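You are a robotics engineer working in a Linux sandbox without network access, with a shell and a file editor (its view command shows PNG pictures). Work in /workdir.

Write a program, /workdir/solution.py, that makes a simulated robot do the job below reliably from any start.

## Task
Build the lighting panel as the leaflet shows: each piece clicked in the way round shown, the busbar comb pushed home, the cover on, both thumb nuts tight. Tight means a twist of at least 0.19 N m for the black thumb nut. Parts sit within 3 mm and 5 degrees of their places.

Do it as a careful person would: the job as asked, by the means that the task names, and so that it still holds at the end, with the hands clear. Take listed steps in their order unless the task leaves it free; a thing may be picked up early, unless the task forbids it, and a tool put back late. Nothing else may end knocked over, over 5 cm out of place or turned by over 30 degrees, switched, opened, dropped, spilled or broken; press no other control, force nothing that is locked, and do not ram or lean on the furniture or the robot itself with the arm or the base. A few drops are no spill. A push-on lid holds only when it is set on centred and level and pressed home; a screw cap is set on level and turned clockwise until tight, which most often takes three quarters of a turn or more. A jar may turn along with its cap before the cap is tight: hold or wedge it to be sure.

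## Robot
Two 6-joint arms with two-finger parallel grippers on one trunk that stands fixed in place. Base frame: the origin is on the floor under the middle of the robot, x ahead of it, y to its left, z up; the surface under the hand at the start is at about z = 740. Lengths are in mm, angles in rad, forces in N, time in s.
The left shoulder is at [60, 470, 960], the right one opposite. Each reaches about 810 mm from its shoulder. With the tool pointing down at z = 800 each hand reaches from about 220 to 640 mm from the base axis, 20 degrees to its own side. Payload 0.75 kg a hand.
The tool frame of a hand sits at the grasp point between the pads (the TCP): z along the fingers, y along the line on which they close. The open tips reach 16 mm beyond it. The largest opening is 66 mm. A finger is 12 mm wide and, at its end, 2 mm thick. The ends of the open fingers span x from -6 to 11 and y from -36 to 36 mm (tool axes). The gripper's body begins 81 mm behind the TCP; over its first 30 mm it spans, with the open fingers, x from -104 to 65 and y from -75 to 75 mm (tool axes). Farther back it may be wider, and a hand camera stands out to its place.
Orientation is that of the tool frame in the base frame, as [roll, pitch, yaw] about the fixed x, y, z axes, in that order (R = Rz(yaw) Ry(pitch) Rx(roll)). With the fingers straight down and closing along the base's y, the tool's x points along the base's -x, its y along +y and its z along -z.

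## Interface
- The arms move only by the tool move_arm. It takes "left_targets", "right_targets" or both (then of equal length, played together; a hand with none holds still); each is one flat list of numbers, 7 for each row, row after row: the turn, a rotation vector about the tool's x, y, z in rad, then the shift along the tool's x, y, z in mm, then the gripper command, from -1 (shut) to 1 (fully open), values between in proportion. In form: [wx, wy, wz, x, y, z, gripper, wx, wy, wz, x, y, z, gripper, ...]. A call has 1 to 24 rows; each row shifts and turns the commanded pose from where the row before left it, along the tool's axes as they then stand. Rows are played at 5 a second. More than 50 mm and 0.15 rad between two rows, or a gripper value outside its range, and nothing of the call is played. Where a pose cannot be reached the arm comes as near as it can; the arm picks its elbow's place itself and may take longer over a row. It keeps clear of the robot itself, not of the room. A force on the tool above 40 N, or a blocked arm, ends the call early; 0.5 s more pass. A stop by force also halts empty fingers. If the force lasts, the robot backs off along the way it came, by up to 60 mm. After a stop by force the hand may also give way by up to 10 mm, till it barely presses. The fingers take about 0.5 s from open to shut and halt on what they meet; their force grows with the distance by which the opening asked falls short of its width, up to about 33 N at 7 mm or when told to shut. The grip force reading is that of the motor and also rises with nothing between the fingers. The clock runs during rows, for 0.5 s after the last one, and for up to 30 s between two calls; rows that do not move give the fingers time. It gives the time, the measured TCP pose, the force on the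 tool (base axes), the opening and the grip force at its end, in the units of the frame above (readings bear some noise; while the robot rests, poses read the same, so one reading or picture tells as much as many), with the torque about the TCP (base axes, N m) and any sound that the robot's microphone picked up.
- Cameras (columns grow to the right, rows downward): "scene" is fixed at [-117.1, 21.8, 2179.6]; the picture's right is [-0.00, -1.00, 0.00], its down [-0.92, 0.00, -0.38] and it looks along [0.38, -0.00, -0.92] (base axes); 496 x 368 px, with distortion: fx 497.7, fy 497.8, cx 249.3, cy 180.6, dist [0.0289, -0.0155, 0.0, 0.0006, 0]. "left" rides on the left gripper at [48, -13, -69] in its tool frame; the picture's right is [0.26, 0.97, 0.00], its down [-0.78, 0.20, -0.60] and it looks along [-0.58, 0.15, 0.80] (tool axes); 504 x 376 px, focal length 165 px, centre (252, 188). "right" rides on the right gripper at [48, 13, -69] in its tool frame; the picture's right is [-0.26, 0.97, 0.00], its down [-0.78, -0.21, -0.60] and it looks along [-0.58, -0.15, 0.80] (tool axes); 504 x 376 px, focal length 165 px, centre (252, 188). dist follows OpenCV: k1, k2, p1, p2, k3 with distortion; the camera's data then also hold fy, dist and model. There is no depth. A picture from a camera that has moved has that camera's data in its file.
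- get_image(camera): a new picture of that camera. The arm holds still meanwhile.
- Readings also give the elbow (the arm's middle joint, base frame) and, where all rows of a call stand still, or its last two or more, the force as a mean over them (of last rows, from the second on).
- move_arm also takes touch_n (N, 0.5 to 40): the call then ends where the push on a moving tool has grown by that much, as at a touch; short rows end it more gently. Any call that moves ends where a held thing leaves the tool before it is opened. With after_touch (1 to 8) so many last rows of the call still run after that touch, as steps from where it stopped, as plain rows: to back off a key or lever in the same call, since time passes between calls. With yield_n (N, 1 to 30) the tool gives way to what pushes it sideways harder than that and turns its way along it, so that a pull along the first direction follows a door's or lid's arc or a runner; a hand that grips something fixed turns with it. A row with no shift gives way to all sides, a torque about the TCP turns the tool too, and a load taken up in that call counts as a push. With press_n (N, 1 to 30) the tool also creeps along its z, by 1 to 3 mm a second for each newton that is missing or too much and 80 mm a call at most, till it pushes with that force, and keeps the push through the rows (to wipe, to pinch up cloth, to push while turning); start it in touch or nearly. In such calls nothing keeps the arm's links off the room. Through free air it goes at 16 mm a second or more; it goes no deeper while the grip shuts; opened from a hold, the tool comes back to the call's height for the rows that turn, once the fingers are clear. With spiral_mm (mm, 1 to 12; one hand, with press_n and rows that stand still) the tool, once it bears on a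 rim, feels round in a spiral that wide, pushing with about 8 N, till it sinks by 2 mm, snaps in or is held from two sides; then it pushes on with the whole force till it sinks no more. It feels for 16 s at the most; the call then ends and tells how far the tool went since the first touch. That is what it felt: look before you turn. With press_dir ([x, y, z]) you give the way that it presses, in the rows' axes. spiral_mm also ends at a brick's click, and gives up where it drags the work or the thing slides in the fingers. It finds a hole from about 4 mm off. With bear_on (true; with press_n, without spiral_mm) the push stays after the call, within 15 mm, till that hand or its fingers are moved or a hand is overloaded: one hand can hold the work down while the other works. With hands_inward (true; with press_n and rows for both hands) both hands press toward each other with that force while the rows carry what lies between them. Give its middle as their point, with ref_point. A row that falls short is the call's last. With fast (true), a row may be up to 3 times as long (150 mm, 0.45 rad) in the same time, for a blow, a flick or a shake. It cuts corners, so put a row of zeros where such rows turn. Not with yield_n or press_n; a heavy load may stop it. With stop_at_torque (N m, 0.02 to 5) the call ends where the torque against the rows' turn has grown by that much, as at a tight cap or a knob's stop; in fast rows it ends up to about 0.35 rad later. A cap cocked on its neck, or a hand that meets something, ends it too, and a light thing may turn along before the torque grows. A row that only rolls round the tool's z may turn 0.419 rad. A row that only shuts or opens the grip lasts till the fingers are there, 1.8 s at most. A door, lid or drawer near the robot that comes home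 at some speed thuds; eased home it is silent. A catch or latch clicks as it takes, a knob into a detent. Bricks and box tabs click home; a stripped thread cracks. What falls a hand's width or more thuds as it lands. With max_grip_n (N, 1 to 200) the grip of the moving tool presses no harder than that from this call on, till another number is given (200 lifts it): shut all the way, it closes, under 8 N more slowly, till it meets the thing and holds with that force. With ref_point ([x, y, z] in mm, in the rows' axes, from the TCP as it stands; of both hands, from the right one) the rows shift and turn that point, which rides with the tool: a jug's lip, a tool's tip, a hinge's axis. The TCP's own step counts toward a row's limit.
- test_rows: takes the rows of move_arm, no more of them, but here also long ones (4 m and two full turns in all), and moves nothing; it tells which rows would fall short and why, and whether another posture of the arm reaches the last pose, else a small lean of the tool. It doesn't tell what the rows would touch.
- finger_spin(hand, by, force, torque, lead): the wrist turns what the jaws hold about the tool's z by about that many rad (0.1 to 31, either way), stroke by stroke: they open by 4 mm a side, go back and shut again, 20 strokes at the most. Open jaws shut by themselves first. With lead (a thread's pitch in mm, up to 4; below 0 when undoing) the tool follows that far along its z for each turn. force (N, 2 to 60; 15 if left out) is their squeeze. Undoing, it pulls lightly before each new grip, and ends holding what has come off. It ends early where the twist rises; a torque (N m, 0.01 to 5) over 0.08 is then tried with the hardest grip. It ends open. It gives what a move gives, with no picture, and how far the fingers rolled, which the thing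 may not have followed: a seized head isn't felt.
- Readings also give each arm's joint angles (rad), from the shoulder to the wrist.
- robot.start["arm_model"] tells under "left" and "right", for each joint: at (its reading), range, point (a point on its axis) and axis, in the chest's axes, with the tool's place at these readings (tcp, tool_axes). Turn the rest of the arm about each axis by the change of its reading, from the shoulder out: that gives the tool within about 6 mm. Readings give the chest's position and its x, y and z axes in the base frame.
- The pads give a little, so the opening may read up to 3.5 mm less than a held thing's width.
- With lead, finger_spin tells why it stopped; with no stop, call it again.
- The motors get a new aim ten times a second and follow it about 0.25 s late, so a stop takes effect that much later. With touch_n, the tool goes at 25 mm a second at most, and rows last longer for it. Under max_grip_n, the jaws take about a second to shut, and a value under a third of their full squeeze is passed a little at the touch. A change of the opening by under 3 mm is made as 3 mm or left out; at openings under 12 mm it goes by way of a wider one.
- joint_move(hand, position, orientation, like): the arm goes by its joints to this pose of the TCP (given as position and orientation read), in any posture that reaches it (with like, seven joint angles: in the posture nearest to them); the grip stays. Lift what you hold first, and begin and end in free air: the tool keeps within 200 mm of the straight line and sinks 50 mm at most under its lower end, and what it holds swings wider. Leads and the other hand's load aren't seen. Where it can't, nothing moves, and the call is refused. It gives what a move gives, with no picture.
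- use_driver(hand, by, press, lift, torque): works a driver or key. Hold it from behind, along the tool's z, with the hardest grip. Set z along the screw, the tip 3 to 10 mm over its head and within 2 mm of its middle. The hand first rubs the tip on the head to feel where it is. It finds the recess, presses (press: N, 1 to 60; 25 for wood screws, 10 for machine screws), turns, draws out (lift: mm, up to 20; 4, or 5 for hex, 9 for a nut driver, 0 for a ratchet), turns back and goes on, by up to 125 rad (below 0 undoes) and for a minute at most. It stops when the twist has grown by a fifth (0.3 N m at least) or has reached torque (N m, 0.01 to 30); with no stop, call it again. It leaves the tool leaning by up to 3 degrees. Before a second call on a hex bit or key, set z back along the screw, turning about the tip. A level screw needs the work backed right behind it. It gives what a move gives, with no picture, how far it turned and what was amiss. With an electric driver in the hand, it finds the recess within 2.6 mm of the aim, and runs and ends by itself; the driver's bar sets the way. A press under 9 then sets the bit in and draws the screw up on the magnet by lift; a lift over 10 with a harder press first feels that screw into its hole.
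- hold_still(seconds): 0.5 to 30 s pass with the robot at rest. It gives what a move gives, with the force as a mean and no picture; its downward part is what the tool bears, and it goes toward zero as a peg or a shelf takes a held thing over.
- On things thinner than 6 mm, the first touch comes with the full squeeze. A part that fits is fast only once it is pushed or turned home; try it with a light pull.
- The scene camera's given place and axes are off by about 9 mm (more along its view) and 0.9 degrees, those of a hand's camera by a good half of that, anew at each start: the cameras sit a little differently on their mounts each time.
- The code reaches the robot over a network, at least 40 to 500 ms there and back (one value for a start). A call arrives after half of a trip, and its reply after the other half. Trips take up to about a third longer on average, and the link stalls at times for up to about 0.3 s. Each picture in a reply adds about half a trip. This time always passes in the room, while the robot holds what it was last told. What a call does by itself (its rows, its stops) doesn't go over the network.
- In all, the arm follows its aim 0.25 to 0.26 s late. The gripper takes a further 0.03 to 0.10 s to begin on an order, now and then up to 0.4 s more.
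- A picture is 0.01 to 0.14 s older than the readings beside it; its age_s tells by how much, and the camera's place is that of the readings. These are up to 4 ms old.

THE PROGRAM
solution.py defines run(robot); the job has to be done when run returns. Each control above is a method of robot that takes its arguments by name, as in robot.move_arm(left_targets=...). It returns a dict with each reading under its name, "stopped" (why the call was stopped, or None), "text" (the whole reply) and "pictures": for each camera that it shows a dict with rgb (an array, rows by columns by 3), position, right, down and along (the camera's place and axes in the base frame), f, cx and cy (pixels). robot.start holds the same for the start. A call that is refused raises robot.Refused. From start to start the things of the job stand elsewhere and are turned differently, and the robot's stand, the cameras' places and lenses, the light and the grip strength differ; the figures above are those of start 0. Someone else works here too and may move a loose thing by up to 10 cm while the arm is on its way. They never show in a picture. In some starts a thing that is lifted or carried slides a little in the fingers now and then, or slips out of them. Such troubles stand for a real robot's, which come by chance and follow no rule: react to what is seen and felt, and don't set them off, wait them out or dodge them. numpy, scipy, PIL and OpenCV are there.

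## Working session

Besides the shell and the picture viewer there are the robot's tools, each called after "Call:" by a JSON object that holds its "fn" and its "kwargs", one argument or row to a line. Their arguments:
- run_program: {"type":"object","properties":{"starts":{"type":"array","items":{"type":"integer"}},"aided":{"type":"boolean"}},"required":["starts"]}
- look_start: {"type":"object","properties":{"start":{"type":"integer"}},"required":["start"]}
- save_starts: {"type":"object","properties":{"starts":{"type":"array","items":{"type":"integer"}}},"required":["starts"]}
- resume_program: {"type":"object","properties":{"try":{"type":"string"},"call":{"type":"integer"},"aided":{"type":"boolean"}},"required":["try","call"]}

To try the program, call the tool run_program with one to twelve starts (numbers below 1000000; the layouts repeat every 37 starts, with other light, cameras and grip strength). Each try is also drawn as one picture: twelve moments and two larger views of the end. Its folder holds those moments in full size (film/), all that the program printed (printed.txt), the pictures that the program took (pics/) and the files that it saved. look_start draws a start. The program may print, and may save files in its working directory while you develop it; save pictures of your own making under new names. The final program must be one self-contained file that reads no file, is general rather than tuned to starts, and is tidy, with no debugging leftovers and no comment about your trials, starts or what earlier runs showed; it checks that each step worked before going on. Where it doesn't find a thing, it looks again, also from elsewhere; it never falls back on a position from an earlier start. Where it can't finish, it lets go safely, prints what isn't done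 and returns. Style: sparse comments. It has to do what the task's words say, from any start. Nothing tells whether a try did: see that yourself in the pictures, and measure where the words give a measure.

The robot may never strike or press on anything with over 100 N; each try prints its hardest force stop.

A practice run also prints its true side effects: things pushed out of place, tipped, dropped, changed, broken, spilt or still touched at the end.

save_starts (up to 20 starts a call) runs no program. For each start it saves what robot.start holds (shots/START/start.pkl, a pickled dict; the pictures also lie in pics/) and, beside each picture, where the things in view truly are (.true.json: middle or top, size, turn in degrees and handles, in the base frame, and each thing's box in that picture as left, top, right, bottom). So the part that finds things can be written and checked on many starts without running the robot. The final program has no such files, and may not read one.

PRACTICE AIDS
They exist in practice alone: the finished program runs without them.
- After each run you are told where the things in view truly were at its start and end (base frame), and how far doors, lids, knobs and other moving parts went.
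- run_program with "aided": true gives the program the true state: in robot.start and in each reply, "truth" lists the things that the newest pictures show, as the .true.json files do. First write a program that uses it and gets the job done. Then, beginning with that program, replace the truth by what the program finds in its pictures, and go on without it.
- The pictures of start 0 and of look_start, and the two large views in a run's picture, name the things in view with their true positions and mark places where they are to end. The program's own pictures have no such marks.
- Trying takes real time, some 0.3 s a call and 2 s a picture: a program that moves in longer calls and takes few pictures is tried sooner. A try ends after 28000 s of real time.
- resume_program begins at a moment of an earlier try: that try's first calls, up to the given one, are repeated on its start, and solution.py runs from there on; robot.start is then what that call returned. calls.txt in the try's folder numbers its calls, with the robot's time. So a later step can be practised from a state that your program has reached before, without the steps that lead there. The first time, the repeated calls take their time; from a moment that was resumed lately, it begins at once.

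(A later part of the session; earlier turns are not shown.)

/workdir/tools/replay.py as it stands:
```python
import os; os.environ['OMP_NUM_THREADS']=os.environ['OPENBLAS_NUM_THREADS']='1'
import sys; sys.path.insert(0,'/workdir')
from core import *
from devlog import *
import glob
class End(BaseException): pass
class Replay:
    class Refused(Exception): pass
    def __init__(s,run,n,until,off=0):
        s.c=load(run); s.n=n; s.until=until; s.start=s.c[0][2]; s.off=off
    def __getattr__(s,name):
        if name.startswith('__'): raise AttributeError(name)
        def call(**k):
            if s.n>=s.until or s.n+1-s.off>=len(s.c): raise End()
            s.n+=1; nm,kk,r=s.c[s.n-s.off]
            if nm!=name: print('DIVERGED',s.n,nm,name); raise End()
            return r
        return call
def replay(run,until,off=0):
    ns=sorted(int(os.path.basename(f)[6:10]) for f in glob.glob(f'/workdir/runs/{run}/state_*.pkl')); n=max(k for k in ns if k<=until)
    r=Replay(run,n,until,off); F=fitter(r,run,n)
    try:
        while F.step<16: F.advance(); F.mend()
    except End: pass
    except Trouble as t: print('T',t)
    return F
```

Call:
{"fn": "run_program", "kwargs": {
  "starts": [386,387,388,389,390,391,392,393],
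  "aided": true
}}

```text
start 386: the program ran to its end; ended at 2654 s after 1404 calls; force stops 0; side effects: none; picture: runs/059_start386/film.png
truly, at the start (base frame, mm): busbar comb middle [262.0, -174.0, 748.0], turned 53.0 degrees; white panel cover middle [403.0, 323.0, 766.0], turned 75.0 degrees; blue neutral bar middle [569.0, 153.0, 748.0], turned 97.0 degrees; green earth bar middle [731.0, 344.0, 748.0], turned -179.0 degrees; red main switch middle [588.0, -308.0, 758.0], turned 8.0 degrees; black earth leakage trip middle [517.0, -554.0, 758.0], turned 55.0 degrees; green breaker middle [285.0, -412.0, 778.0], turned -81.0 degrees; green breaker middle [424.0, -259.0, 778.0], turned -95.0 degrees; yellow breaker middle [451.0, -461.0, 778.0], turned -111.0 degrees; blue breaker middle [300.0, -266.0, 778.0], turned -67.0 degrees; blue breaker middle [461.0, -351.0, 778.0], turned -95.0 degrees; grey time switch middle [591.0, -145.0, 758.0], turned 178.0 degrees; white blanking piece middle [681.0, -398.0, 749.0], turned -127.0 degrees; black end stop middle [553.0, 21.0, 745.0], turned -169.0 degrees; black thumb nut middle [618.0, -529.0, 748.0], turned 41.0 degrees; black thumb nut middle [604.0, -388.0, 748.0], turned -13.0 degrees
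truly, at the end (base frame, mm): white panel cover middle [426.0, -74.0, 790.0], turned -90.0 degrees; red main switch middle [425.0, 15.0, 784.0], turned -90.0 degrees; black earth leakage trip middle [425.0, -21.0, 784.0], turned -90.0 degrees; green breaker middle [425.0, -66.0, 784.0], turned -90.0 degrees; green breaker middle [425.0, -48.0, 784.0], turned -90.0 degrees; yellow breaker middle [425.0, -84.0, 784.0], turned -90.0 degrees; blue breaker middle [425.0, -120.0, 784.0], turned -90.0 degrees; blue breaker middle [425.0, -102.0, 784.0], turned -90.0 degrees; grey time switch middle [425.0, -147.0, 782.0], turned -90.0 degrees; white blanking piece middle [425.0, -174.0, 779.0], turned -90.0 degrees; black thumb nut middle [425.0, -204.0, 802.0], turned -23.0 degrees; black thumb nut middle [425.0, 54.0, 802.0], turned -108.0 degrees
Setback: the blue neutral bar did not click in.
Setback: the blue neutral bar did not click in.
Setback: the blue neutral bar did not click in.
Setback: the blue neutral bar did not click in.
Setback: the red main switch is not held as was thought.
step 16 call 1404 cpu 165 wall 1223 MB 671

start 387: the program ran to its end; ended at 2038 s after 1239 calls; force stops 0; side effects: none; picture: runs/059_start387/film.png
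truly, at the start (base frame, mm): busbar comb middle [584.0, 82.0, 748.0], turned 97.0 degrees; white panel cover middle [380.0, 402.0, 766.0], turned -179.0 degrees; blue neutral bar middle [661.0, 557.0, 748.0], turned -108.0 degrees; green earth bar middle [561.0, 325.0, 748.0], turned -84.0 degrees; red main switch middle [546.0, -283.0, 758.0], turned -92.0 degrees; black earth leakage trip middle [282.0, -1.0, 758.0], turned 45.0 degrees; green breaker middle [344.0, -205.0, 778.0], turned -87.0 degrees; green breaker middle [424.0, -111.0, 778.0], turned -86.0 degrees; yellow breaker middle [368.0, -306.0, 778.0], turned -110.0 degrees; blue breaker middle [292.0, -94.0, 778.0], turned -82.0 degrees; blue breaker middle [445.0, -231.0, 778.0], turned -97.0 degrees; grey time switch middle [595.0, -148.0, 758.0], turned 16.0 degrees; white blanking piece middle [317.0, 111.0, 774.0], turned 179.0 degrees; black end stop middle [587.0, -34.0, 745.0], turned -145.0 degrees; black thumb nut middle [659.0, -261.0, 748.0], turned 18.0 degrees; black thumb nut middle [458.0, -65.0, 748.0], turned 29.0 degrees
truly, at the end (base frame, mm): white panel cover middle [425.0, 126.0, 790.0], turned -90.0 degrees; red main switch middle [425.0, 215.0, 784.0], turned -90.0 degrees; black earth leakage trip middle [425.0, 179.0, 784.0], turned -90.0 degrees; green breaker middle [425.0, 134.0, 784.0], turned -90.0 degrees; green breaker middle [425.0, 152.0, 784.0], turned -90.0 degrees; yellow breaker middle [425.0, 116.0, 784.0], turned -90.0 degrees; blue breaker middle [425.0, 98.0, 784.0], turned -90.0 degrees; blue breaker middle [425.0, 80.0, 784.0], turned -90.0 degrees; grey time switch middle [425.0, 53.0, 782.0], turned -90.0 degrees; white blanking piece middle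 [425.0, 26.0, 779.0], turned -90.0 degrees; black thumb nut middle [425.0, -4.0, 802.0], turned -30.0 degrees; black thumb nut middle [425.0, 254.0, 802.0], turned 80.0 degrees
Setback: the busbar comb is not as it was.
step 16 call 1239 cpu 152 wall 1039 MB 708

start 388: the program ran to its end; ended at 2869 s after 1374 calls; force stops 0; side effects: none; picture: runs/059_start388/film.png
truly, at the start (base frame, mm): busbar comb middle [361.0, -76.0, 748.0], turned -12.0 degrees; white panel cover middle [399.0, 385.0, 766.0], turned -86.0 degrees; blue neutral bar middle [716.0, 431.0, 748.0], turned -172.0 degrees; green earth bar middle [577.0, 441.0, 748.0], turned -99.0 degrees; red main switch middle [647.0, -386.0, 758.0], turned -105.0 degrees; black earth leakage trip middle [340.0, -143.0, 778.0], turned -90.0 degrees; green breaker middle [354.0, -256.0, 778.0], turned -106.0 degrees; green breaker middle [478.0, -117.0, 778.0], turned -81.0 degrees; yellow breaker middle [414.0, -317.0, 778.0], turned -87.0 degrees; blue breaker middle [347.0, -199.0, 778.0], turned -84.0 degrees; blue breaker middle [579.0, -197.0, 778.0], turned -112.0 degrees; grey time switch middle [633.0, 176.0, 758.0], turned -5.0 degrees; white blanking piece middle [698.0, -229.0, 749.0], turned -96.0 degrees; black end stop middle [632.0, 37.0, 745.0], turned -81.0 degrees; black thumb nut middle [329.0, -450.0, 748.0], turned 118.0 degrees; black thumb nut middle [433.0, -407.0, 748.0], turned -31.0 degrees
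truly, at the end (base frame, mm): white panel cover middle [475.0, 75.0, 790.0], turned -90.0 degrees; red main switch middle [475.0, 165.0, 784.0], turned -90.0 degrees; black earth leakage trip middle [475.0, 129.0, 784.0], turned -90.0 degrees; green breaker middle [475.0, 84.0, 784.0], turned -90.0 degrees; green breaker middle [475.0, 102.0, 784.0], turned -90.0 degrees; yellow breaker middle [475.0, 66.0, 784.0], turned -90.0 degrees; blue breaker middle [475.0, 30.0, 784.0], turned -90.0 degrees; blue breaker middle [475.0, 48.0, 784.0], turned -90.0 degrees; grey time switch middle [475.0, 3.0, 782.0], turned -90.0 degrees; white blanking piece middle [475.0, -24.0, 779.0], turned -90.0 degrees; black thumb nut middle [475.0, -54.0, 802.0], turned -43.0 degrees; black thumb nut middle [475.0, 204.0, 802.0], turned -162.0 degrees
Setback: the red main switch slipped.
Setback: the grey time switch is not as it was.
Setback: the grey time switch is not as it was.
Setback: the black end stop is not as it was.
step 16 call 1374 cpu 190 wall 1323 MB 730

start 389: the program ran to its end; ended at 1931 s after 1170 calls; force stops 0; side effects: none; picture: runs/059_start389/film.png
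truly, at the start (base frame, mm): busbar comb middle [580.0, 115.0, 748.0], turned -43.0 degrees; white panel cover middle [344.0, 412.0, 766.0], turned -90.0 degrees; blue neutral bar middle [516.0, 279.0, 748.0], turned -24.0 degrees; green earth bar middle [566.0, 453.0, 748.0], turned 130.0 degrees; red main switch middle [301.0, -406.0, 758.0], turned -140.0 degrees; black earth leakage trip middle [278.0, 20.0, 758.0], turned -10.0 degrees; green breaker middle [423.0, -196.0, 778.0], turned -108.0 degrees; green breaker middle [503.0, -112.0, 778.0], turned -77.0 degrees; yellow breaker middle [340.0, -259.0, 778.0], turned -114.0 degrees; blue breaker middle [397.0, -98.0, 778.0], turned -84.0 degrees; blue breaker middle [528.0, -171.0, 778.0], turned -93.0 degrees; grey time switch middle [561.0, -283.0, 758.0], turned -137.0 degrees; white blanking piece middle [415.0, -356.0, 749.0], turned 48.0 degrees; black end stop middle [454.0, -262.0, 745.0], turned -111.0 degrees; black thumb nut middle [567.0, -38.0, 748.0], turned 127.0 degrees; black thumb nut middle [491.0, -434.0, 748.0], turned 5.0 degrees
truly, at the end (base frame, mm): white panel cover middle [424.0, 76.0, 790.0], turned -90.0 degrees; red main switch middle [425.0, 165.0, 784.0], turned -90.0 degrees; black earth leakage trip middle [425.0, 129.0, 784.0], turned -90.0 degrees; green breaker middle [425.0, 84.0, 784.0], turned -90.0 degrees; green breaker middle [425.0, 102.0, 784.0], turned -90.0 degrees; yellow breaker middle [425.0, 66.0, 784.0], turned -90.0 degrees; blue breaker middle [425.0, 30.0, 784.0], turned -90.0 degrees; blue breaker middle [425.0, 48.0, 784.0], turned -90.0 degrees; grey time switch middle [425.0, 3.0, 782.0], turned -90.0 degrees; white blanking piece middle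 [425.0, -24.0, 779.0], turned -90.0 degrees; black thumb nut middle [425.0, -54.0, 802.0], turned 3.0 degrees; black thumb nut middle [425.0, 204.0, 802.0], turned -51.0 degrees
step 16 call 1170 cpu 149 wall 1015 MB 670

start 390: the program ran to its end; ended at 2114 s after 1226 calls; force stops 0; side effects: none; picture: runs/059_start390/film.png
truly, at the start (base frame, mm): busbar comb middle [271.0, 1.0, 748.0], turned -113.0 degrees; white panel cover middle [408.0, 399.0, 766.0], turned -87.0 degrees; blue neutral bar middle [698.0, 406.0, 748.0], turned -41.0 degrees; green earth bar middle [653.0, 327.0, 748.0], turned -175.0 degrees; red main switch middle [715.0, -324.0, 758.0], turned -103.0 degrees; black earth leakage trip middle [268.0, -182.0, 758.0], turned -99.0 degrees; green breaker middle [310.0, -314.0, 778.0], turned -94.0 degrees; green breaker middle [453.0, -167.0, 778.0], turned -85.0 degrees; yellow breaker middle [294.0, -360.0, 778.0], turned -83.0 degrees; blue breaker middle [368.0, -239.0, 778.0], turned -101.0 degrees; blue breaker middle [525.0, -307.0, 778.0], turned -106.0 degrees; grey time switch middle [603.0, -487.0, 758.0], turned 111.0 degrees; white blanking piece middle [563.0, -204.0, 749.0], turned 153.0 degrees; black end stop middle [467.0, -235.0, 745.0], turned 12.0 degrees; black thumb nut middle [445.0, -470.0, 748.0], turned 62.0 degrees; black thumb nut middle [417.0, -326.0, 748.0], turned 38.0 degrees
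truly, at the end (base frame, mm): white panel cover middle [425.0, 25.0, 790.0], turned -90.0 degrees; red main switch middle [425.0, 115.0, 784.0], turned -90.0 degrees; black earth leakage trip middle [425.0, 79.0, 784.0], turned -90.0 degrees; green breaker middle [425.0, 34.0, 784.0], turned -90.0 degrees; green breaker middle [425.0, 52.0, 784.0], turned -90.0 degrees; yellow breaker middle [425.0, 16.0, 784.0], turned -90.0 degrees; blue breaker middle [425.0, -20.0, 784.0], turned -90.0 degrees; blue breaker middle [425.0, -2.0, 784.0], turned -90.0 degrees; grey time switch middle [425.0, -47.0, 782.0], turned -90.0 degrees; white blanking piece middle [425.0, -74.0, 779.0], turned 90.0 degrees; black thumb nut middle [425.0, 154.0, 802.0], turned -49.0 degrees; black thumb nut middle [425.0, -104.0, 802.0], turned 95.0 degrees
step 16 call 1226 cpu 152 wall 1061 MB 670

start 391: the program ran to its end; ended at 2200 s after 1263 calls; force stops 0; side effects: none; picture: runs/059_start391/film.png
truly, at the start (base frame, mm): busbar comb middle [579.0, 177.0, 748.0], turned -56.0 degrees; white panel cover middle [345.0, 450.0, 766.0], turned -91.0 degrees; blue neutral bar middle [581.0, 434.0, 748.0], turned 175.0 degrees; green earth bar middle [657.0, 522.0, 748.0], turned 5.0 degrees; red main switch middle [575.0, -119.0, 758.0], turned 59.0 degrees; black earth leakage trip middle [282.0, -14.0, 758.0], turned 171.0 degrees; green breaker middle [303.0, -189.0, 778.0], turned -91.0 degrees; green breaker middle [449.0, -81.0, 778.0], turned -80.0 degrees; yellow breaker middle [299.0, -241.0, 778.0], turned -116.0 degrees; blue breaker middle [362.0, -141.0, 778.0], turned -106.0 degrees; blue breaker middle [436.0, -233.0, 778.0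], turned -66.0 degrees; grey time switch middle [656.0, -253.0, 758.0], turned 71.0 degrees; white blanking piece middle [355.0, -345.0, 749.0], turned 121.0 degrees; black end stop middle [448.0, -349.0, 745.0], turned -25.0 degrees; black thumb nut middle [574.0, -3.0, 748.0], turned 26.0 degrees; black thumb nut middle [472.0, -173.0, 748.0], turned -145.0 degrees
truly, at the end (base frame, mm): white panel cover middle [424.0, 126.0, 790.0], turned -90.0 degrees; red main switch middle [425.0, 215.0, 784.0], turned -90.0 degrees; black earth leakage trip middle [425.0, 179.0, 784.0], turned -90.0 degrees; green breaker middle [425.0, 134.0, 784.0], turned -90.0 degrees; green breaker middle [425.0, 152.0, 784.0], turned -90.0 degrees; yellow breaker middle [425.0, 116.0, 784.0], turned -90.0 degrees; blue breaker middle [425.0, 80.0, 784.0], turned -90.0 degrees; blue breaker middle [425.0, 98.0, 784.0], turned -90.0 degrees; grey time switch middle [425.0, 53.0, 782.0], turned -90.0 degrees; white blanking piece middle [425.0, 26.0, 779.0], turned -90.0 degrees; black thumb nut middle [425.0, 254.0, 802.0], turned -108.0 degrees; black thumb nut middle [425.0, -4.0, 802.0], turned 140.0 degrees
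Setback: the black earth leakage trip is not as it was.
Setback: the black earth leakage trip slipped.
step 16 call 1263 cpu 149 wall 1069 MB 657

start 392: the program ran to its end; ended at 3038 s after 1455 calls; force stops 0; side effects: none; picture: runs/059_start392/film.png
truly, at the start (base frame, mm): busbar comb middle [562.0, -32.0, 748.0], turned 130.0 degrees; white panel cover middle [364.0, 178.0, 766.0], turned -81.0 degrees; blue neutral bar middle [632.0, 153.0, 748.0], turned 29.0 degrees; green earth bar middle [591.0, 287.0, 748.0], turned 57.0 degrees; red main switch middle [369.0, -683.0, 758.0], turned 20.0 degrees; black earth leakage trip middle [288.0, -354.0, 758.0], turned 71.0 degrees; green breaker middle [289.0, -496.0, 778.0], turned -90.0 degrees; green breaker middle [429.0, -405.0, 778.0], turned -100.0 degrees; yellow breaker middle [327.0, -590.0, 778.0], turned -68.0 degrees; blue breaker middle [314.0, -451.0, 778.0], turned -97.0 degrees; blue breaker middle [403.0, -495.0, 778.0], turned -88.0 degrees; grey time switch middle [570.0, -474.0, 758.0], turned 70.0 degrees; white blanking piece middle [596.0, -272.0, 749.0], turned 165.0 degrees; black end stop middle [701.0, -661.0, 745.0], turned 10.0 degrees; black thumb nut middle [475.0, -587.0, 748.0], turned 45.0 degrees; black thumb nut middle [580.0, -377.0, 748.0], turned 109.0 degrees
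truly, at the end (base frame, mm): busbar comb middle [383.0, -174.0, 762.0], turned -90.0 degrees; white panel cover middle [425.0, -175.0, 790.0], turned -90.0 degrees; blue neutral bar middle [495.0, -117.0, 756.0], turned -90.0 degrees; green earth bar middle [495.0, -233.0, 756.0], turned -90.0 degrees; red main switch middle [425.0, -85.0, 784.0], turned -90.0 degrees; black earth leakage trip middle [425.0, -121.0, 784.0], turned -90.0 degrees; green breaker middle [425.0, -166.0, 784.0], turned -90.0 degrees; green breaker middle [425.0, -148.0, 784.0], turned -90.0 degrees; yellow breaker middle [425.0, -184.0, 784.0], turned -90.0 degrees; blue breaker middle [329.0, -452.0, 778.0], turned -97.0 degrees; blue breaker middle [425.0, -220.0, 784.0], turned -90.0 degrees; grey time switch middle [425.0, -247.0, 782.0], turned -90.0 degrees; white blanking piece middle [425.0, -274.0, 779.0], turned 90.0 degrees; black thumb nut middle [425.0, -46.0, 802.0], turned -165.0 degrees; black thumb nut middle [425.0, -304.0, 802.0], turned 127.0 degrees
Setback: the blue breaker slipped.
Setback: the grey time switch is not as it was.
step 16 call 1455 cpu 441 wall 1687 MB 663

start 393: the program ran to its end; ended at 2354 s after 1337 calls; force stops 0; side effects: none; picture: runs/059_start393/film.png
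truly, at the start (base frame, mm): busbar comb middle [265.0, 240.0, 748.0], turned -75.0 degrees; white panel cover middle [383.0, 568.0, 766.0], turned 90.0 degrees; blue neutral bar middle [607.0, 450.0, 748.0], turned -59.0 degrees; green earth bar middle [656.0, 573.0, 748.0], turned 84.0 degrees; red main switch middle [705.0, -172.0, 758.0], turned -114.0 degrees; black earth leakage trip middle [273.0, 65.0, 758.0], turned 141.0 degrees; green breaker middle [431.0, -50.0, 778.0], turned -78.0 degrees; green breaker middle [413.0, 18.0, 778.0], turned -100.0 degrees; yellow breaker middle [322.0, -135.0, 778.0], turned -93.0 degrees; blue breaker middle [319.0, -48.0, 778.0], turned -96.0 degrees; blue breaker middle [472.0, -134.0, 778.0], turned -111.0 degrees; grey time switch middle [583.0, -55.0, 758.0], turned 137.0 degrees; white blanking piece middle [600.0, 85.0, 749.0], turned 133.0 degrees; black end stop middle [507.0, 42.0, 758.0], turned -34.0 degrees; black thumb nut middle [403.0, -291.0, 748.0], turned 133.0 degrees; black thumb nut middle [491.0, -239.0, 748.0], turned 91.0 degrees
truly, at the end (base frame, mm): white panel cover middle [425.0, 226.0, 790.0], turned -90.0 degrees; red main switch middle [425.0, 315.0, 784.0], turned -90.0 degrees; black earth leakage trip middle [425.0, 279.0, 784.0], turned -90.0 degrees; green breaker middle [425.0, 234.0, 784.0], turned -90.0 degrees; green breaker middle [425.0, 252.0, 784.0], turned -90.0 degrees; yellow breaker middle [425.0, 216.0, 784.0], turned -90.0 degrees; blue breaker middle [425.0, 198.0, 784.0], turned -90.0 degrees; blue breaker middle [425.0, 180.0, 784.0], turned -90.0 degrees; grey time switch middle [425.0, 153.0, 782.0], turned -90.0 degrees; white blanking piece middle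 [425.0, 126.0, 779.0], turned -90.0 degrees; black thumb nut middle [425.0, 96.0, 802.0], turned -16.0 degrees; black thumb nut middle [425.0, 354.0, 802.0], turned -1.0 degrees
step 16 call 1337 cpu 179 wall 1135 MB 680
```

```bash
cd /workdir; export OMP_NUM_THREADS=1 OPENBLAS_NUM_THREADS=1; awk '/== step 7/,/== step 10/' runs/059_start392/log.txt | cut -c1-170 | head -120
```

```text
 == step 7 blue breaker call 371 view 36 cpu 261
  takeR fitR 44 cost 0.4 call 371 tilt 0.0 room 61.83
   look 0.47 [1288.7    0.7    0.3    1. ] [0.4 0.  1.3 0.1 0.1 0.2] 1510.78
   near 24 [-0.1 -1.   0.  -0.3 -0.2 -0.4] [0. 0. 0. 0. 0. 0.]
   in width 44.2 45.0
   wide 12.22 12.31
   held 0.3 0.3 0.3 [ 0.1 -0.5  0.8  0.4 -0.2  0.3] 44.2 2232.03
  fitR 272 cost 0.37 call 381 tilt 0.69 room 87.35
   wide 27.04 27.74
   held 0.46 0.46 0.46 [-0.   0.1 -0.  -0.   0.  -0.2] 44.2 2967.6
   panel 0.56 [ 0.1 -0.6 -0.1 -0.4  0.2 -0.1] miss [12.3 -1.  19.   0.   0.3 -0.3]
   hover [ 2.5  0.  10. ] [ 2.8  0.1 10.   0.1  0.3  0. ]
   wide 27.35 27.25
   held 0.47 0.46 0.47 [ 0.  -0.   0.1  0.1 -0.1 -0. ] 44.2 3677.23
   panel 0.56 [ 0.2 -0.6 -0.  -0.3  0.3 -0. ] miss [ 2.9 -0.  10.1  0.3  0.2 -0.1]
   hover [0.  0.  7.8] [ 0.8 -0.2  7.5  0.2  0.2 -0.3]
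   nudged [ 0.1  0.4  3.2  0.2  0.2 -0.3]
   bear 1.5 [ 0.   0.  -1.8] [-0.1 -0.1  0.5  0.2  0.2 -0.2] [-1.5 -2.9  4.7]
   bear 8 [-0.1 -0.1  0.5] [ 0.  -0.   0.4  0.2  0.1 -0. ] [-0.8 -5.2  9.1]
   bear 15 [ 0.  -0.   0.4] [ 0.   0.1 -0.6  0.2  0.1 -0. ] [ 1.9 -3.6 15.4]
 == step 8 blue breaker call 396 view 40 cpu 272
  takeR fitR 44 cost 0.42 call 396 tilt 0.0 room 49.01
   look 0.49 [1418.8    0.7    0.4    1. ] [ 0.7 -1.7  0.5  0.   0.   0.3] 1531.52
   near 24 [ 0.3 -0.9  0.4 -0.4 -0.2 -0.4] [0. 0. 0. 0. 0. 0.]
   in width 44.2 45.0
  trouble at call 404
Setback: the blue breaker slipped.
   forget blue breaker [ 325.9 -445.7  806.7]
  takeR fitR 44 cost 0.5 call 418 tilt 2.41 room 80.77
   look 0.56 [23.   0.6  0.   1. ] [-0.9  6.5 -5.7 -1.5  1.3  4.6] 295.44
   near 24 [ 0.2 -0.1  0.3  0.4 -0.7  0.1] [0. 0. 0. 0. 0. 0.]
   in width 44.2 45.0
   wide 23.03 23.54
   held 0.46 0.46 0.46 [ 0.2 -0.  -0.2  0.3  0.1  0.1] 44.2 1076.22
  fitR 272 cost 0.41 call 427 tilt 0.84 room 82.38
   wide 23.77 24.42
   held 0.44 0.44 0.44 [-0.   0.1 -0.2 -0.   0.  -0.1] 44.2 1823.79
   panel 0.55 [ 0.   0.  -0.2 -0.4  0.2 -0.2] miss [11.7  0.1 18.5  0.1  0.2 -0. ]
   hover [ 2.5  0.  10. ] [ 2.3  1.1 10.7  0.5  0.5 -0. ]
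   wide 23.77 23.81
   held 0.45 0.45 0.45 [ 0.  -0.1  0.2  0.1 -0.1  0. ] 44.2 2508.15
   panel 0.55 [ 0.5 -0.4  0.1 -0.4  0.1 -0.2] miss [ 1.9  0.7 10.6  0.6  0.6  0. ]
   hover [0.  0.  7.8] [ 0.2  0.4  7.6 -0.1 -0.3  0.1]
   nudged [-1.6  2.7  5.   0.5  0.1 -0. ]
   bear 1.5 [0. 0. 0.] [-1.7  3.   5.   0.5  0.3  0.2] [-0.6 -0.9 11.3]
   hover [0.  0.  7.8] [0.2 0.3 8.  0.3 0.2 0.3]
   nudged [-0.2 -0.6  2.7  1.1  0.5  0.2]
   bear 1.5 [ 0.8 -1.5 -2.3] [-0.3 -0.3  0.8  0.7  0.4  0. ] [-0.9 -2.5  5. ]
   bear 8 [-0.3 -0.3  0.8] [-0.4 -0.2  0.5  0.2  0.2  0. ] [-0.7 -4.3  9.8]
   bear 15 [-0.4 -0.2  0.5] [ 0.1  0.1 -0.4  0.2  0.2  0. ] [ 1.2 -4.6 15.9]
   press right 0.53 [ 0.1 -0.2  0.3 -0.2  0.1 -0.1] [-0.2 -0.4  3.7 -0.1 -0.1 -0.4]
   pushed 8 [ 1.  -0.8  0.1] [ 1.9  0.2 11.7]
   pushed 15 [ 1.1 -0.8  0.1] [-0.  -0.6 18.3]
   pushed 20 [ 1.2 -0.7  0.2] [ 1.  -0.3 23.2]
   pushed 24 [ 1.3 -0.7  0.2] [ 0.2  0.9 28.6]
   pushed 28 [ 1.5 -0.8  0.2] [ 1.8 -0.2 29.4]
   pushed 32 [ 1.4 -0.6  0.3] [ 2.1 -1.5 33.9]
   press right 0.51 [ 0.1 -0.1  0.3 -0.   0.2 -0.1] [-0.2  0.   3.6 -0.5  0.5 -0. ]
   pushed 8 [ 2.3 -3.7 -7.5] [-0.1  0.5  3.6]
   pushed 15 [  1.2  -7.6 -13.9] [-2.4  0.5  3.9]
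   pushed 20 [  1.2  -7.8 -14.4] [-2.8  3.   8.4]
   pushed 24 [  1.2  -7.7 -14.7] [-2.3  4.  12.8]
   pushed 28 [  1.3  -7.2 -15.3] [-2.3  3.6 15.7]
   pushed 32 [  1.4  -7.2 -15.3] [-1.8  1.4 18.6]
   press right 0.53 [-0.2 -0.2 -0.1 -0.1  0.3  0. ] [-0.1 -0.7  3.9 -0.  -0.  -0.3]
   pushed 8 [ 1.3 -0.6  0.2] [-0.4 -0.3 12.8]
   pushed 15 [ 1.4 -0.6  0.3] [-0.9  0.9 19.2]
   pushed 20 [ 1.5 -0.6  0.4] [ 0.6  0.1 22.5]
   pushed 24 [ 1.6 -0.4  0.5] [ 0.7 -0.2 29.6]
   pushed 28 [ 1.6 -0.3  0.5] [ 1.1 -3.1 31.7]
   pushed 32 [ 1.6 -0.3  0.6] [ 1.5 -1.7 33.9]
   press right 0.5 [-0.1  0.1 -0.3 -0.2  0.1 -0.1] [ 0.5  0.4  4.7  0.3 -0.3 -0.2]
   pushed 8 [ 0.8 -0.8  0.4] [-0.  -1.  12.7]
   pushed 15 [ 0.9 -0.7  0.4] [ 0.8 -1.2 20.5]
   pushed 20 [ 1.  -0.7  0.5] [ 0.5 -0.1 23.3]
   pushed 24 [ 1.1 -0.6  0.5] [-0.3  0.1 29.5]
   pushed 28 [ 1.1 -0.6  0.6] [ 1.3 -0.8 31.8]
   pushed 32 [ 1.2 -0.5  0.6] [ 0.   0.6 37.2]
   press right 0.45 [ 0.   0.3  0.  -0.3 -0.1 -0.1] [ 0.2 -0.1  4.5 -0.2  0.4 -0.1]
   pushed 8 [0.3 0.1 0.3] [-0.2  1.5 12.6]
   pushed 15 [0.4 0.1 0.4] [-1.   1.1 19.7]
   pushed 20 [0.5 0.2 0.4] [-0.4  1.6 23.4]
   pushed 24 [0.6 0.2 0.5] [-0.9  1.4 28.6]
   pushed 28 [0.6 0.2 0.5] [ 2.2 -1.2 30.7]
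   pushed 32 [0.8 0.3 0.5] [-2.1  2.3 36.5]
   press right 0.49 [-0.3 -0.1 -0.7 -0.1  0.2 -0.1] [ 0.2 -0.8  3.8  0.2 -0.2  0. ]
   pushed 8 [ 1.9 -1.   0.7] [ 3.4 -3.3 12.8]
   pushed 15 [ 2.1 -0.9  0.7] [ 0.6 -1.5 20.8]
   pushed 20 [ 2.1 -0.9  0.7] [ 3.3 -3.  24.2]
   pushed 24 [ 2.2 -0.8  0.8] [-0.4 -0.5 29.8]
   pushed 28 [ 2.3 -0.7  0.8] [ 3.1 -1.9 33. ]
   pushed 32 [ 2.2 -0.7  0.8] [ 0.7  1.2 37.4]
   press right 0.5 [-0.3 -0.2 -0.4 -0.2  0.2 -0.1] [-1.1 -0.3  4.  -0.5  0.5 -0.3]
   pushed 8 [ 0.6 -0.9  0.2] [-1.9  2.5 12.3]
   pushed 15 [ 0.7 -0.8  0.3] [ 1.3 -1.6 18.2]
   pushed 20 [ 0.8 -0.8  0.5] [-0.6  1.4 25.9]
   pushed 24 [ 0.9 -0.7  0.5] [-0.2  0.3 29.1]
   pushed 28 [ 1.  -0.7  0.6] [-2.8  1.6 32.8]
   pushed 32 [ 1.  -0.6  0.7] [ 3.1 -2.1 33.9]
   press right 0.44 [-0.2 -0.1 -0.8 -0.1  0.1 -0.1] [-0.3 -0.7  3.6 -0.3  0.2 -0.1]
   pushed 8 [ 1.  -0.5  0.9] [ 0.4 -0.3 13.9]
   pushed 15 [ 1.1 -0.4  1. ] [-0.4 -1.  21.5]
   pushed 20 [ 1.3 -0.4  1.1] [ 0.9 -0.6 23.6]
   pushed 24 [ 1.3 -0.4  1.2] [ 2.5 -1.  27.9]
   pushed 28 [ 1.6 -0.7  1.1] [ 1.5 -0.6 30.8]
   pushed 32 [ 1.7 -0.8  1.2] [-0.6  0.4 34.1]
   press right 0.53 [-0.4 -0.1 -0.5 -0.2  0.2 -0.1] [ 0.4 -0.8  4.3 -0.  -0.1 -0.3]
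   pushed 8 [ 1.3 -0.2  0.4] [-3.2  2.7 13.4]
   pushed 15 [ 1.5 -0.1  0.5] [ 2.3 -2.2 18.6]
   pushed 20 [ 1.5 -0.2  0.6] [ 1.2 -2.6 22.6]
   pushed 24 [ 1.7 -0.1  0.6] [-0.9  2.5 29.6]
   pushed 28 [ 1.8 -0.1  0.7] [ 1.9 -0.7 31.1]
   pushed 32 [1.9 0.4 0.5] [-1.   0.5 36. ]
 == step 9 grey time switch call 573 view 54 cpu 302
  takeR setR takeR fitR 20 cost 4.77 call 573 tilt 40.0 room 20.46
   forget grey time switch [ 579.  -465.4  757.9]
  trouble at call 576
Setback: the grey time switch is not as it was.
  takeR setR takeR fitR 11 cost 5.11 call 579 tilt 20.0 room 26.15
   look 0.69 [9435.1    0.9    0.9    1. ] [ 0.8  0.2  1.8 -0.1 -0.  -0.2] 109.56
```

```bash
cd /workdir && export OMP_NUM_THREADS=1 OPENBLAS_NUM_THREADS=1; python tools/verify.py 059 2>&1 | cut -c1-260
```

```text
059_start386 1404 calls 2654s {'snap': 12} stops [] ['white panel cover [-1.   1.   2.2] yaw 0 tilt 0']
059_start387 1239 calls 2038s {'snap': 12} stops [] ['white panel cover [-1.   0.   2.2] yaw 0 tilt 0']
059_start388 1374 calls 2869s {'snap': 12} stops [] ['white panel cover [0.  0.  2.2] yaw 0 tilt 0']
059_start389 1170 calls 1931s {'snap': 12} stops [] ['white panel cover [-1.  -1.   2.2] yaw 0 tilt 0']
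059_start390 1226 calls 2114s {'snap': 12} stops [] ['white panel cover [0.  0.  2.2] yaw 0 tilt 0']
059_start391 1263 calls 2200s {'snap': 12} stops [] ['white panel cover [-1.  -1.   2.2] yaw 0 tilt 0']
059_start392 1455 calls 3038s {'snap': 12, 'pop': 1} stops [] ['blue breaker [ 1.  -1.  26.6] yaw 0 tilt 0', 'white panel cover [0.  0.  2.2] yaw 0 tilt 0']
059_start393 1337 calls 2354s {'snap': 12} stops [] ['white panel cover [-1.   0.   2.2] yaw 0 tilt 0']
```

```bash
cd /workdir && cat src/65_find.py
```

```text
# ---------------------------------------------------------------- finding things

COARSE = 2.6
ON_BENCH = spread((4, 4, 1.2), (0.4, 0.4, 3))
LEAFLET = Shape([(-222, 222, -8, 6, 0, 316, WHITE)])
FAMILY = {kind: (kind,) for kind, _ in STEPS} | {
    kind: family for family in ((MAIN, TRIP, TIMER), (GREEN_BREAKER, YELLOW_BREAKER, BLUE_BREAKER)) for kind in family}
CLUES = [(WHITE, 45, 0.3, [COVER]), (WHITE, 9, 0.3, [TIMER, YELLOW_BREAKER, BLANK]), (BLUE, 6, 0.15, [NEUTRAL, BLUE_BREAKER]),
         (GREEN, 6, 0.15, [EARTH, GREEN_BREAKER]), (YELLOW, 6, 0.15, [YELLOW_BREAKER]), (BLACK, 7, 0.3, [STOP, NUT]),
         (COPPER, 9, 0.02, [COMB])]


class Thing:
    """A loose part; votes hold the evidence for each of its variants, grain that of its best picture."""

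    def __init__(self, kind, pose):
        self.kind, self.pose = kind, pose
        self.votes, self.grain, self.looks = np.zeros(len(variants(kind, pose))).reshape(len(FAMILY[kind]), -1), np.inf, 0

    @property
    def shape(self):
        return self.kind.shape

    @property
    def middle(self):
        return apply(self.pose, self.shape.centre)

    @property
    def margin(self):
        return np.inf if self.votes.size < 2 else np.diff(np.sort(self.votes.ravel()))[-1]

    @property
    def doubt(self):
        lies_flat = (norm(self.pose - settled(self.kind, self.pose)) < 1e-3
                     and apply(self.pose, self.shape.corners)[:, 2].min() < TABLE + 1)
        return ON_BENCH if lies_flat else spread(3, 3)

    def claim(self, views, others):
        """How well the thing explains the views."""
        fit = Fit(views[0], self.shape, self.pose, self.doubt, others)
        poses = self.pose, settled(self.kind, fit.pose)
        return fit.share * max(0, *(weigh(views, self.shape, pose, others).gain for pose in poses))

    def vote(self, view, others, close=False):
        """Adds the evidence of a view's colours, and of its edges if it is a close one."""
        if self.margin < (np.inf if close else 1500):
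            votes = [weigh([view], kind.shape, pose, others, 5000).gain
                     + (25 * Fit(view, kind.shape, pose, spread(0.5, 0.5), others).support if close else 0)
                     for kind, pose in variants(self.kind, self.pose)]
            self.votes += np.reshape(votes, self.votes.shape)

    def become(self, kind):
        """Takes a kind of its family, the way round that has the most votes."""
        self.kind, votes = kind, self.votes[FAMILY[kind].index(kind)]
        if votes[-1] > votes[0] + 25:
            self.pose, self.votes = self.pose @ kind.mistakes[0], self.votes[:, ::-1].copy()


def likeness(seen, colour):
    """How well hues agree with colours, from 0 to 1."""
    want = hues(np.asarray(colour, np.float32))
    vivid = np.maximum(np.hypot(want[..., 1] - 0.15, 2 * want[..., 2]) - 0.25, 0)
    bright, warm, green = np.moveaxis(seen - want, -1, 0)
    warm = warm / (np.where(warm < 0, 0.11, 0.065) + 0.3 * vivid + 0.18 * np.clip(4.8 - want[..., 0], 0, 1))
    return np.exp(-0.5 * ((bright / np.where(bright < 0, 0.5, 0.35)) ** 2 + warm ** 2 + (green / (0.04 + 0.15 * vivid)) ** 2))


def explained(seen, colour, owner):
    """How well hues agree with what the rays meet; the bench has planks of several shades."""
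    bright, warm, green = np.moveaxis(seen, -1, 0)
    warm = warm - np.clip(warm, 0.28 + 0.3 * np.clip(5.05 - bright, 0, 0.3), 0.55)
    bench = np.exp(-0.5 * ((np.minimum(bright - 4.9, 0) / 0.45) ** 2 + (np.maximum(bright - 5.3, 0) / 0.12) ** 2
                           + (warm / 0.05) ** 2 + ((green - 0.02) / 0.04) ** 2))
    return np.where(owner < 0, 0.85 * bench, likeness(seen, colour))


def patch(view, shape, pose, count):
    """Points over what a view shows of a shape: pixels, depths, colours and the area that each stands for."""
    box, depth = view.project(apply(pose, shape.corners))
    lo, hi = np.clip([box.min(0), box.max(0)], -150, view.size + 149)
    pitch = max(1.0, np.sqrt(np.prod(hi - lo) / count))
    px = np.mgrid[lo[0] + pitch / 2:hi[0]:pitch, lo[1] + pitch / 2:hi[1]:pitch].reshape(2, -1).T
    depth, colour, owner = cast([(shape, pose)], view.pose[:3, 3], view.rays(px[:len(px) * (depth.max() > 0)]))
    k = np.flatnonzero(owner == 0)
    return px[k], depth[k], colour[k], pitch * pitch


Weight = collections.namedtuple('Weight', 'gain agreement lead shown')


def weigh(views, shape, pose, others, count=800):
    """The pixels that a shape explains better than the other things do. Per pixel in view, how well and how much better
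    it explains them. The share of it that is in view."""
    own = rival = seen = whole = 1e-6
    for view in views:
        px, depth, colour, area = patch(view, shape, pose, count)
        behind, *backdrop = cast(others, view.pose[:3, 3], view.rays(px))
        hue, shown = view.sample(px, view.hue), area * (view.free(px, 0) & (behind > depth - 3))
        own, rival = own + likeness(hue, colour) @ shown, rival + explained(hue, *backdrop) @ shown
        seen, whole = seen + shown.sum(), whole + area * len(px) + 1
    return Weight(own - rival, own / seen, (own - rival) / seen, seen / whole)


class Backdrop:
    """The depth of the known things in a view, and how well they and the bare bench explain each pixel."""

    def __init__(self, view, things):
        grid = np.moveaxis(np.mgrid[0.5:view.size[1]:2, 0.5:view.size[0]:2][::-1], 0, -1)
        depth, colour, owner = (cv2.resize(np.float32(v).reshape(*grid.shape[:2], -1), view.hidden.shape[::-1], interpolation=0)
                                for v in cast(things, view.pose[:3, 3], view.rays(grid.reshape(-1, 2))))
        self.view, self.depth = view, depth
        self.like = np.float32(explained(view.hue, colour, owner))
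        self.covered = cv2.dilate(np.uint8(owner >= 0), np.ones((5, 5), np.uint8)) > 0

    def gains(self, px, depth, colour):
        """How much better these colours explain the pixels."""
        seen = self.view.free(px, 0) & (self.view.sample(px, self.depth) > depth - 8)
        return (likeness(self.view.sample(px, self.view.hue), colour) - self.view.sample(px, self.like)) * seen

    def slide(self, shape, pose, shifts):
        """The gains of a shape at a pose after each of these shifts."""
        view = self.view
        px, depth, colour, area = patch(view, shape, pose, 220)
        pts = view.pose[:3, 3] + view.rays(px) * depth[:, None]
        return self.gains(*view.project(pts + shifts[:, None]), colour).sum(1) * area


def find_leaflet(sightings):
    """The leaflet's pose in the base's frame, by its print; sightings are (view, the base's pose in it)."""
    x, z = np.mgrid[-204:205:12, 8:301:12].reshape(2, -1)
    ink = 0.35 * (np.abs((x + 70) % 134 - 67) < 46) * (np.abs((z - 8) % 88 - 44) < 27) * (z < 270)
    ink = ink * np.where((x < -70) & (z > 180), 3, 1) + 0.45 * (x < 24) * (z > 280)
    pts, best = np.c_[x, 0 * x, z], np.array([0.0, 250, 0])
    for reach, step in (((144, 80, 12), (16, 16, 4)), ((18, 24, 4), (6, 6, 2))):
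        tries = best + np.array(list(itertools.product(*[range(-r, r + 1, s) for r, s in zip(reach, step)])))
        poses = np.array([frame(rot(Z * a * DEG) @ rot(X * -0.5), (x, y, 0)) for x, y, a in tries])
        score = 0
        for view, base in sightings:
            px, depth = view.project(spanned(base @ poses, pts))
            seen = view.free(px) & (depth > 0)
            count = seen.sum(1) + 1e-6
            a, b = (seen * (v - (seen * v).sum(1)[:, None] / count[:, None]) for v in (-view.sample(px, view.hue[..., 0]), ink))
            score = score + np.sqrt(count) * (a * b).sum(1) / np.sqrt((a * a).sum(1) * (b * b).sum(1) + 1)
        best = tries[score.argmax()]
    return poses[score.argmax()]


def colour_cast(views, base):
    """Gains that would give the base its known colours."""
    misses = []
    for view in views:
        px, _, colour, _ = patch(view, BASE, base, 3000)
        misses.append((hues(colour) - view.sample(px, view.hue))[view.free(px) & (colour[:, 0] > 100)])
    return np.exp(1.12 * np.linalg.solve(HUE, np.median(np.vstack([np.zeros(3), *misses]), axis=0)))


def settled(kind, pose):
    """The nearest pose in which a part lies flat on the bench, unless it leans or lies on something else."""
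    k, middle = np.abs(pose[2, :3]).argmax(), apply(pose, kind.shape.centre)
    up = pose[:3, k] * np.sign(pose[2, k])
    flat = kind.resting(rot(np.cross(up, Z) * np.arccos(min(up[2], 1)) / max(norm(up[:2]), 1e-9)) @ pose[:3, :3], middle)
    return flat if middle[2] - apply(flat, kind.shape.centre)[2] < 5 and up[2] > np.cos(5 * DEG) else pose


def variants(kind, pose):
    """The parts that share a body with this one, each both ways round."""
    return [(other, pose @ turn) for other in FAMILY[kind] for turn in (np.eye(4), *kind.mistakes)]


def plausible(kind, share, weight, slack=1.0):
    lead = weight.lead + max(share - kind.clarity, 0) * (slack < 0.7)
    return share > kind.clarity * slack and weight.agreement > 0.4 * slack and lead > 0.2 * (slack - 0.9)


def disc(radius, steps=7):
    grid = np.mgrid[-steps:steps + 1, -steps:steps + 1, 0:1].reshape(3, -1).T * radius / steps
    return grid[np.linalg.norm(grid, axis=1) < 1.05 * radius]


def guesses(backdrop, px, kinds):
    """Kinds and rough poses on the bench that may explain a pixel and what lies round it."""
    found = []
    for kind in kinds:
        shifts = disc(0.7 * kind.shape.radius + 5)
        for R in kind.rests[:2]:
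            middle = backdrop.view.on_plane(px, apply(kind.resting(R, X), kind.shape.centre)[2])[0]
            turns = (0,) if kind is NUT else range(0, 180 if R is FLAT[0] and len(kind.turns) > 1 else 360, 15)
            poses = [kind.resting(rot(Z * a * DEG) @ R, middle) for a in turns]
            gains = np.array([backdrop.slide(kind.shape, pose, shifts) for pose in poses])
            best = gains.max(1)
            peaks = np.flatnonzero((best >= np.roll(best, 1)) & (best >= np.roll(best, -1)))
            found += [(best[k], kind, shifted(poses[k], shifts[gains[k].argmax()])) for k in peaks[np.argsort(-best[peaks])[:2]]]
    most = max(gain for gain, _, _ in found)
    return [(kind, pose) for gain, kind, pose in found if gain > 0.5 * most or kind is COMB]


def tumbles(kind):
    """Orientations all round, with those on a face among them."""
    if kind is NUT:
        ups = [(np.sin(a), 0, np.cos(a)) for a in np.arange(0, 181, 15) * DEG]
    else:
        ups = [(np.sin(a) * np.cos(b), np.sin(a) * np.sin(b), np.cos(a))
               for a in np.arange(0, 41 if kind is COVER else 181, 18) * DEG
               for b in np.linspace(0, 2 * np.pi, max(1, 4 * round(5 * np.sin(a))), False) if b < 6.28 / len(kind.turns)]
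    tilts = [Rotation.align_vectors([Z], [up])[0].as_matrix() for up in ups]
    return [rot(Z * a * DEG) @ R for R in tilts for a in range(0, 360, 18)]


class Relief:
    """The heights of the things round a place."""

    def __init__(self, things, middle, radius):
        self.corner, steps = middle[:2] - radius, np.arange(0, 2 * radius, 2.0)
        xs, ys = np.meshgrid(steps + self.corner[0], steps + self.corner[1], indexing='ij')
        self.places = np.dstack([xs, ys, np.zeros_like(xs)])
        eye = np.r_[middle[:2], 2e4]
        depth = cast(things, eye, (self.places.reshape(-1, 3) - eye) / 2e4)[0]
        self.places[..., 2] = cv2.dilate(2e4 - depth.reshape(len(steps), -1), np.ones((2, 2)))

    def drop(self, pts, shifts):
        """Sets the heights of level shifts so that the points come to lie on the things."""
        i, j = (np.clip((pts[:, k] + shifts[:, k, None] - self.corner[k]) / 2, 0, len(self.places) - 1).astype(int)
                for k in (0, 1))
        return np.c_[shifts[:, :2], (self.places[i, j, 2] - pts[:, 2]).max(1)]


def fallen_guesses(kind, backdrops, relief, middle):
    """Rough poses, any way up, in which a part would lie near a place and explain the views."""
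    pts, shifts, found = skin(kind.shape, max(5, kind.shape.radius / 15)), disc(0.5 * kind.shape.radius + 8, 5), []
    for R in tumbles(kind):
        pose = frame(R, middle - R @ kind.shape.centre)
        lower = apply(pose, pts)
        moves = relief.drop(lower[lower[:, 2] < middle[2] + 3], shifts)
        found.append((backdrops[0].slide(kind.shape, pose, moves), pose, moves))
    found = sorted(found, key=lambda f: -f[0].max())[:max(100, len(found) // 5)]
    found = [(gains + sum(b.slide(kind.shape, pose, moves) for b in backdrops[1:]), pose, moves) for gains, pose, moves in found]
    poses = [shifted(pose, moves[gains.argmax()]) for gains, pose, moves in sorted(found, key=lambda f: -f[0].max())]
    flat = [pose for pose in poses if np.abs(pose[2, :3]).max() > 0.999]
    return poses[:14] + flat[:8]


def fit_all(views, shape, pose, cov, others):
    """The pose that suits several views, and the mean share of its edges that they show."""
    for _ in range(2):
        fits = []
        for view in views:
            fits.append(Fit(view, shape, pose, cov, others))
            if fits[-1].share > 0.25:
                pose, cov = fits[-1].pose, np.linalg.inv(np.linalg.inv(cov) + fits[-1].info / 4) + spread(1.0, 0.7)
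    return pose, np.average([fit.share for fit in fits], weights=[fit.edges.weight.sum() + 1e-6 for fit in fits])


def lookalikes(thing, view):
    """Other kinds and poses that would show much the same outline."""
    kind, pose = thing.kind, thing.pose
    if thing.doubt is not ON_BENCH or kind in (NUT, COVER):
        return []
    if len(FAMILY[kind]) == 1:
        turned = twisted(pose, np.r_[0, 0, 0, Z * np.pi], apply(pose, (kind.shape.lo[0] + kind.shape.hi[0]) / 2))
        slid = [(kind, pose @ frame(p=X * x)) for x in (-36, -18, 18, 36) if kind is COMB]
        return [(kind, turned)] * int(kind is COMB or pose[2, 2] < 0.9) + slid
    if abs(pose[2, 1]) > 0.1:
        return []
    other = YELLOW_BREAKER if kind in FAMILY[TIMER] else TIMER
    if abs(pose[2, 0]) < 0.9:
        return [(other, pose @ frame(p=X * x)) for x in (-9, 9)]
    top = view.project(thing.middle + Z * kind.shape.bounds[1, 0])[0]
    return [(other, other.resting(pose[:3, :3], view.on_plane(top, TABLE + 2 * other.shape.bounds[1, 0])[0]))]


def clash(kind, pose, things):
    """Whether a part would lie within other things; the leaflet's place is known only roughly."""
    things = [(shape, at @ frame(p=Y * 25 * (shape is LEAFLET))) for shape, at in things]
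    return clearance(apply(pose, kind.flesh)[None], 0.0, things, 0)[0] < -3
```

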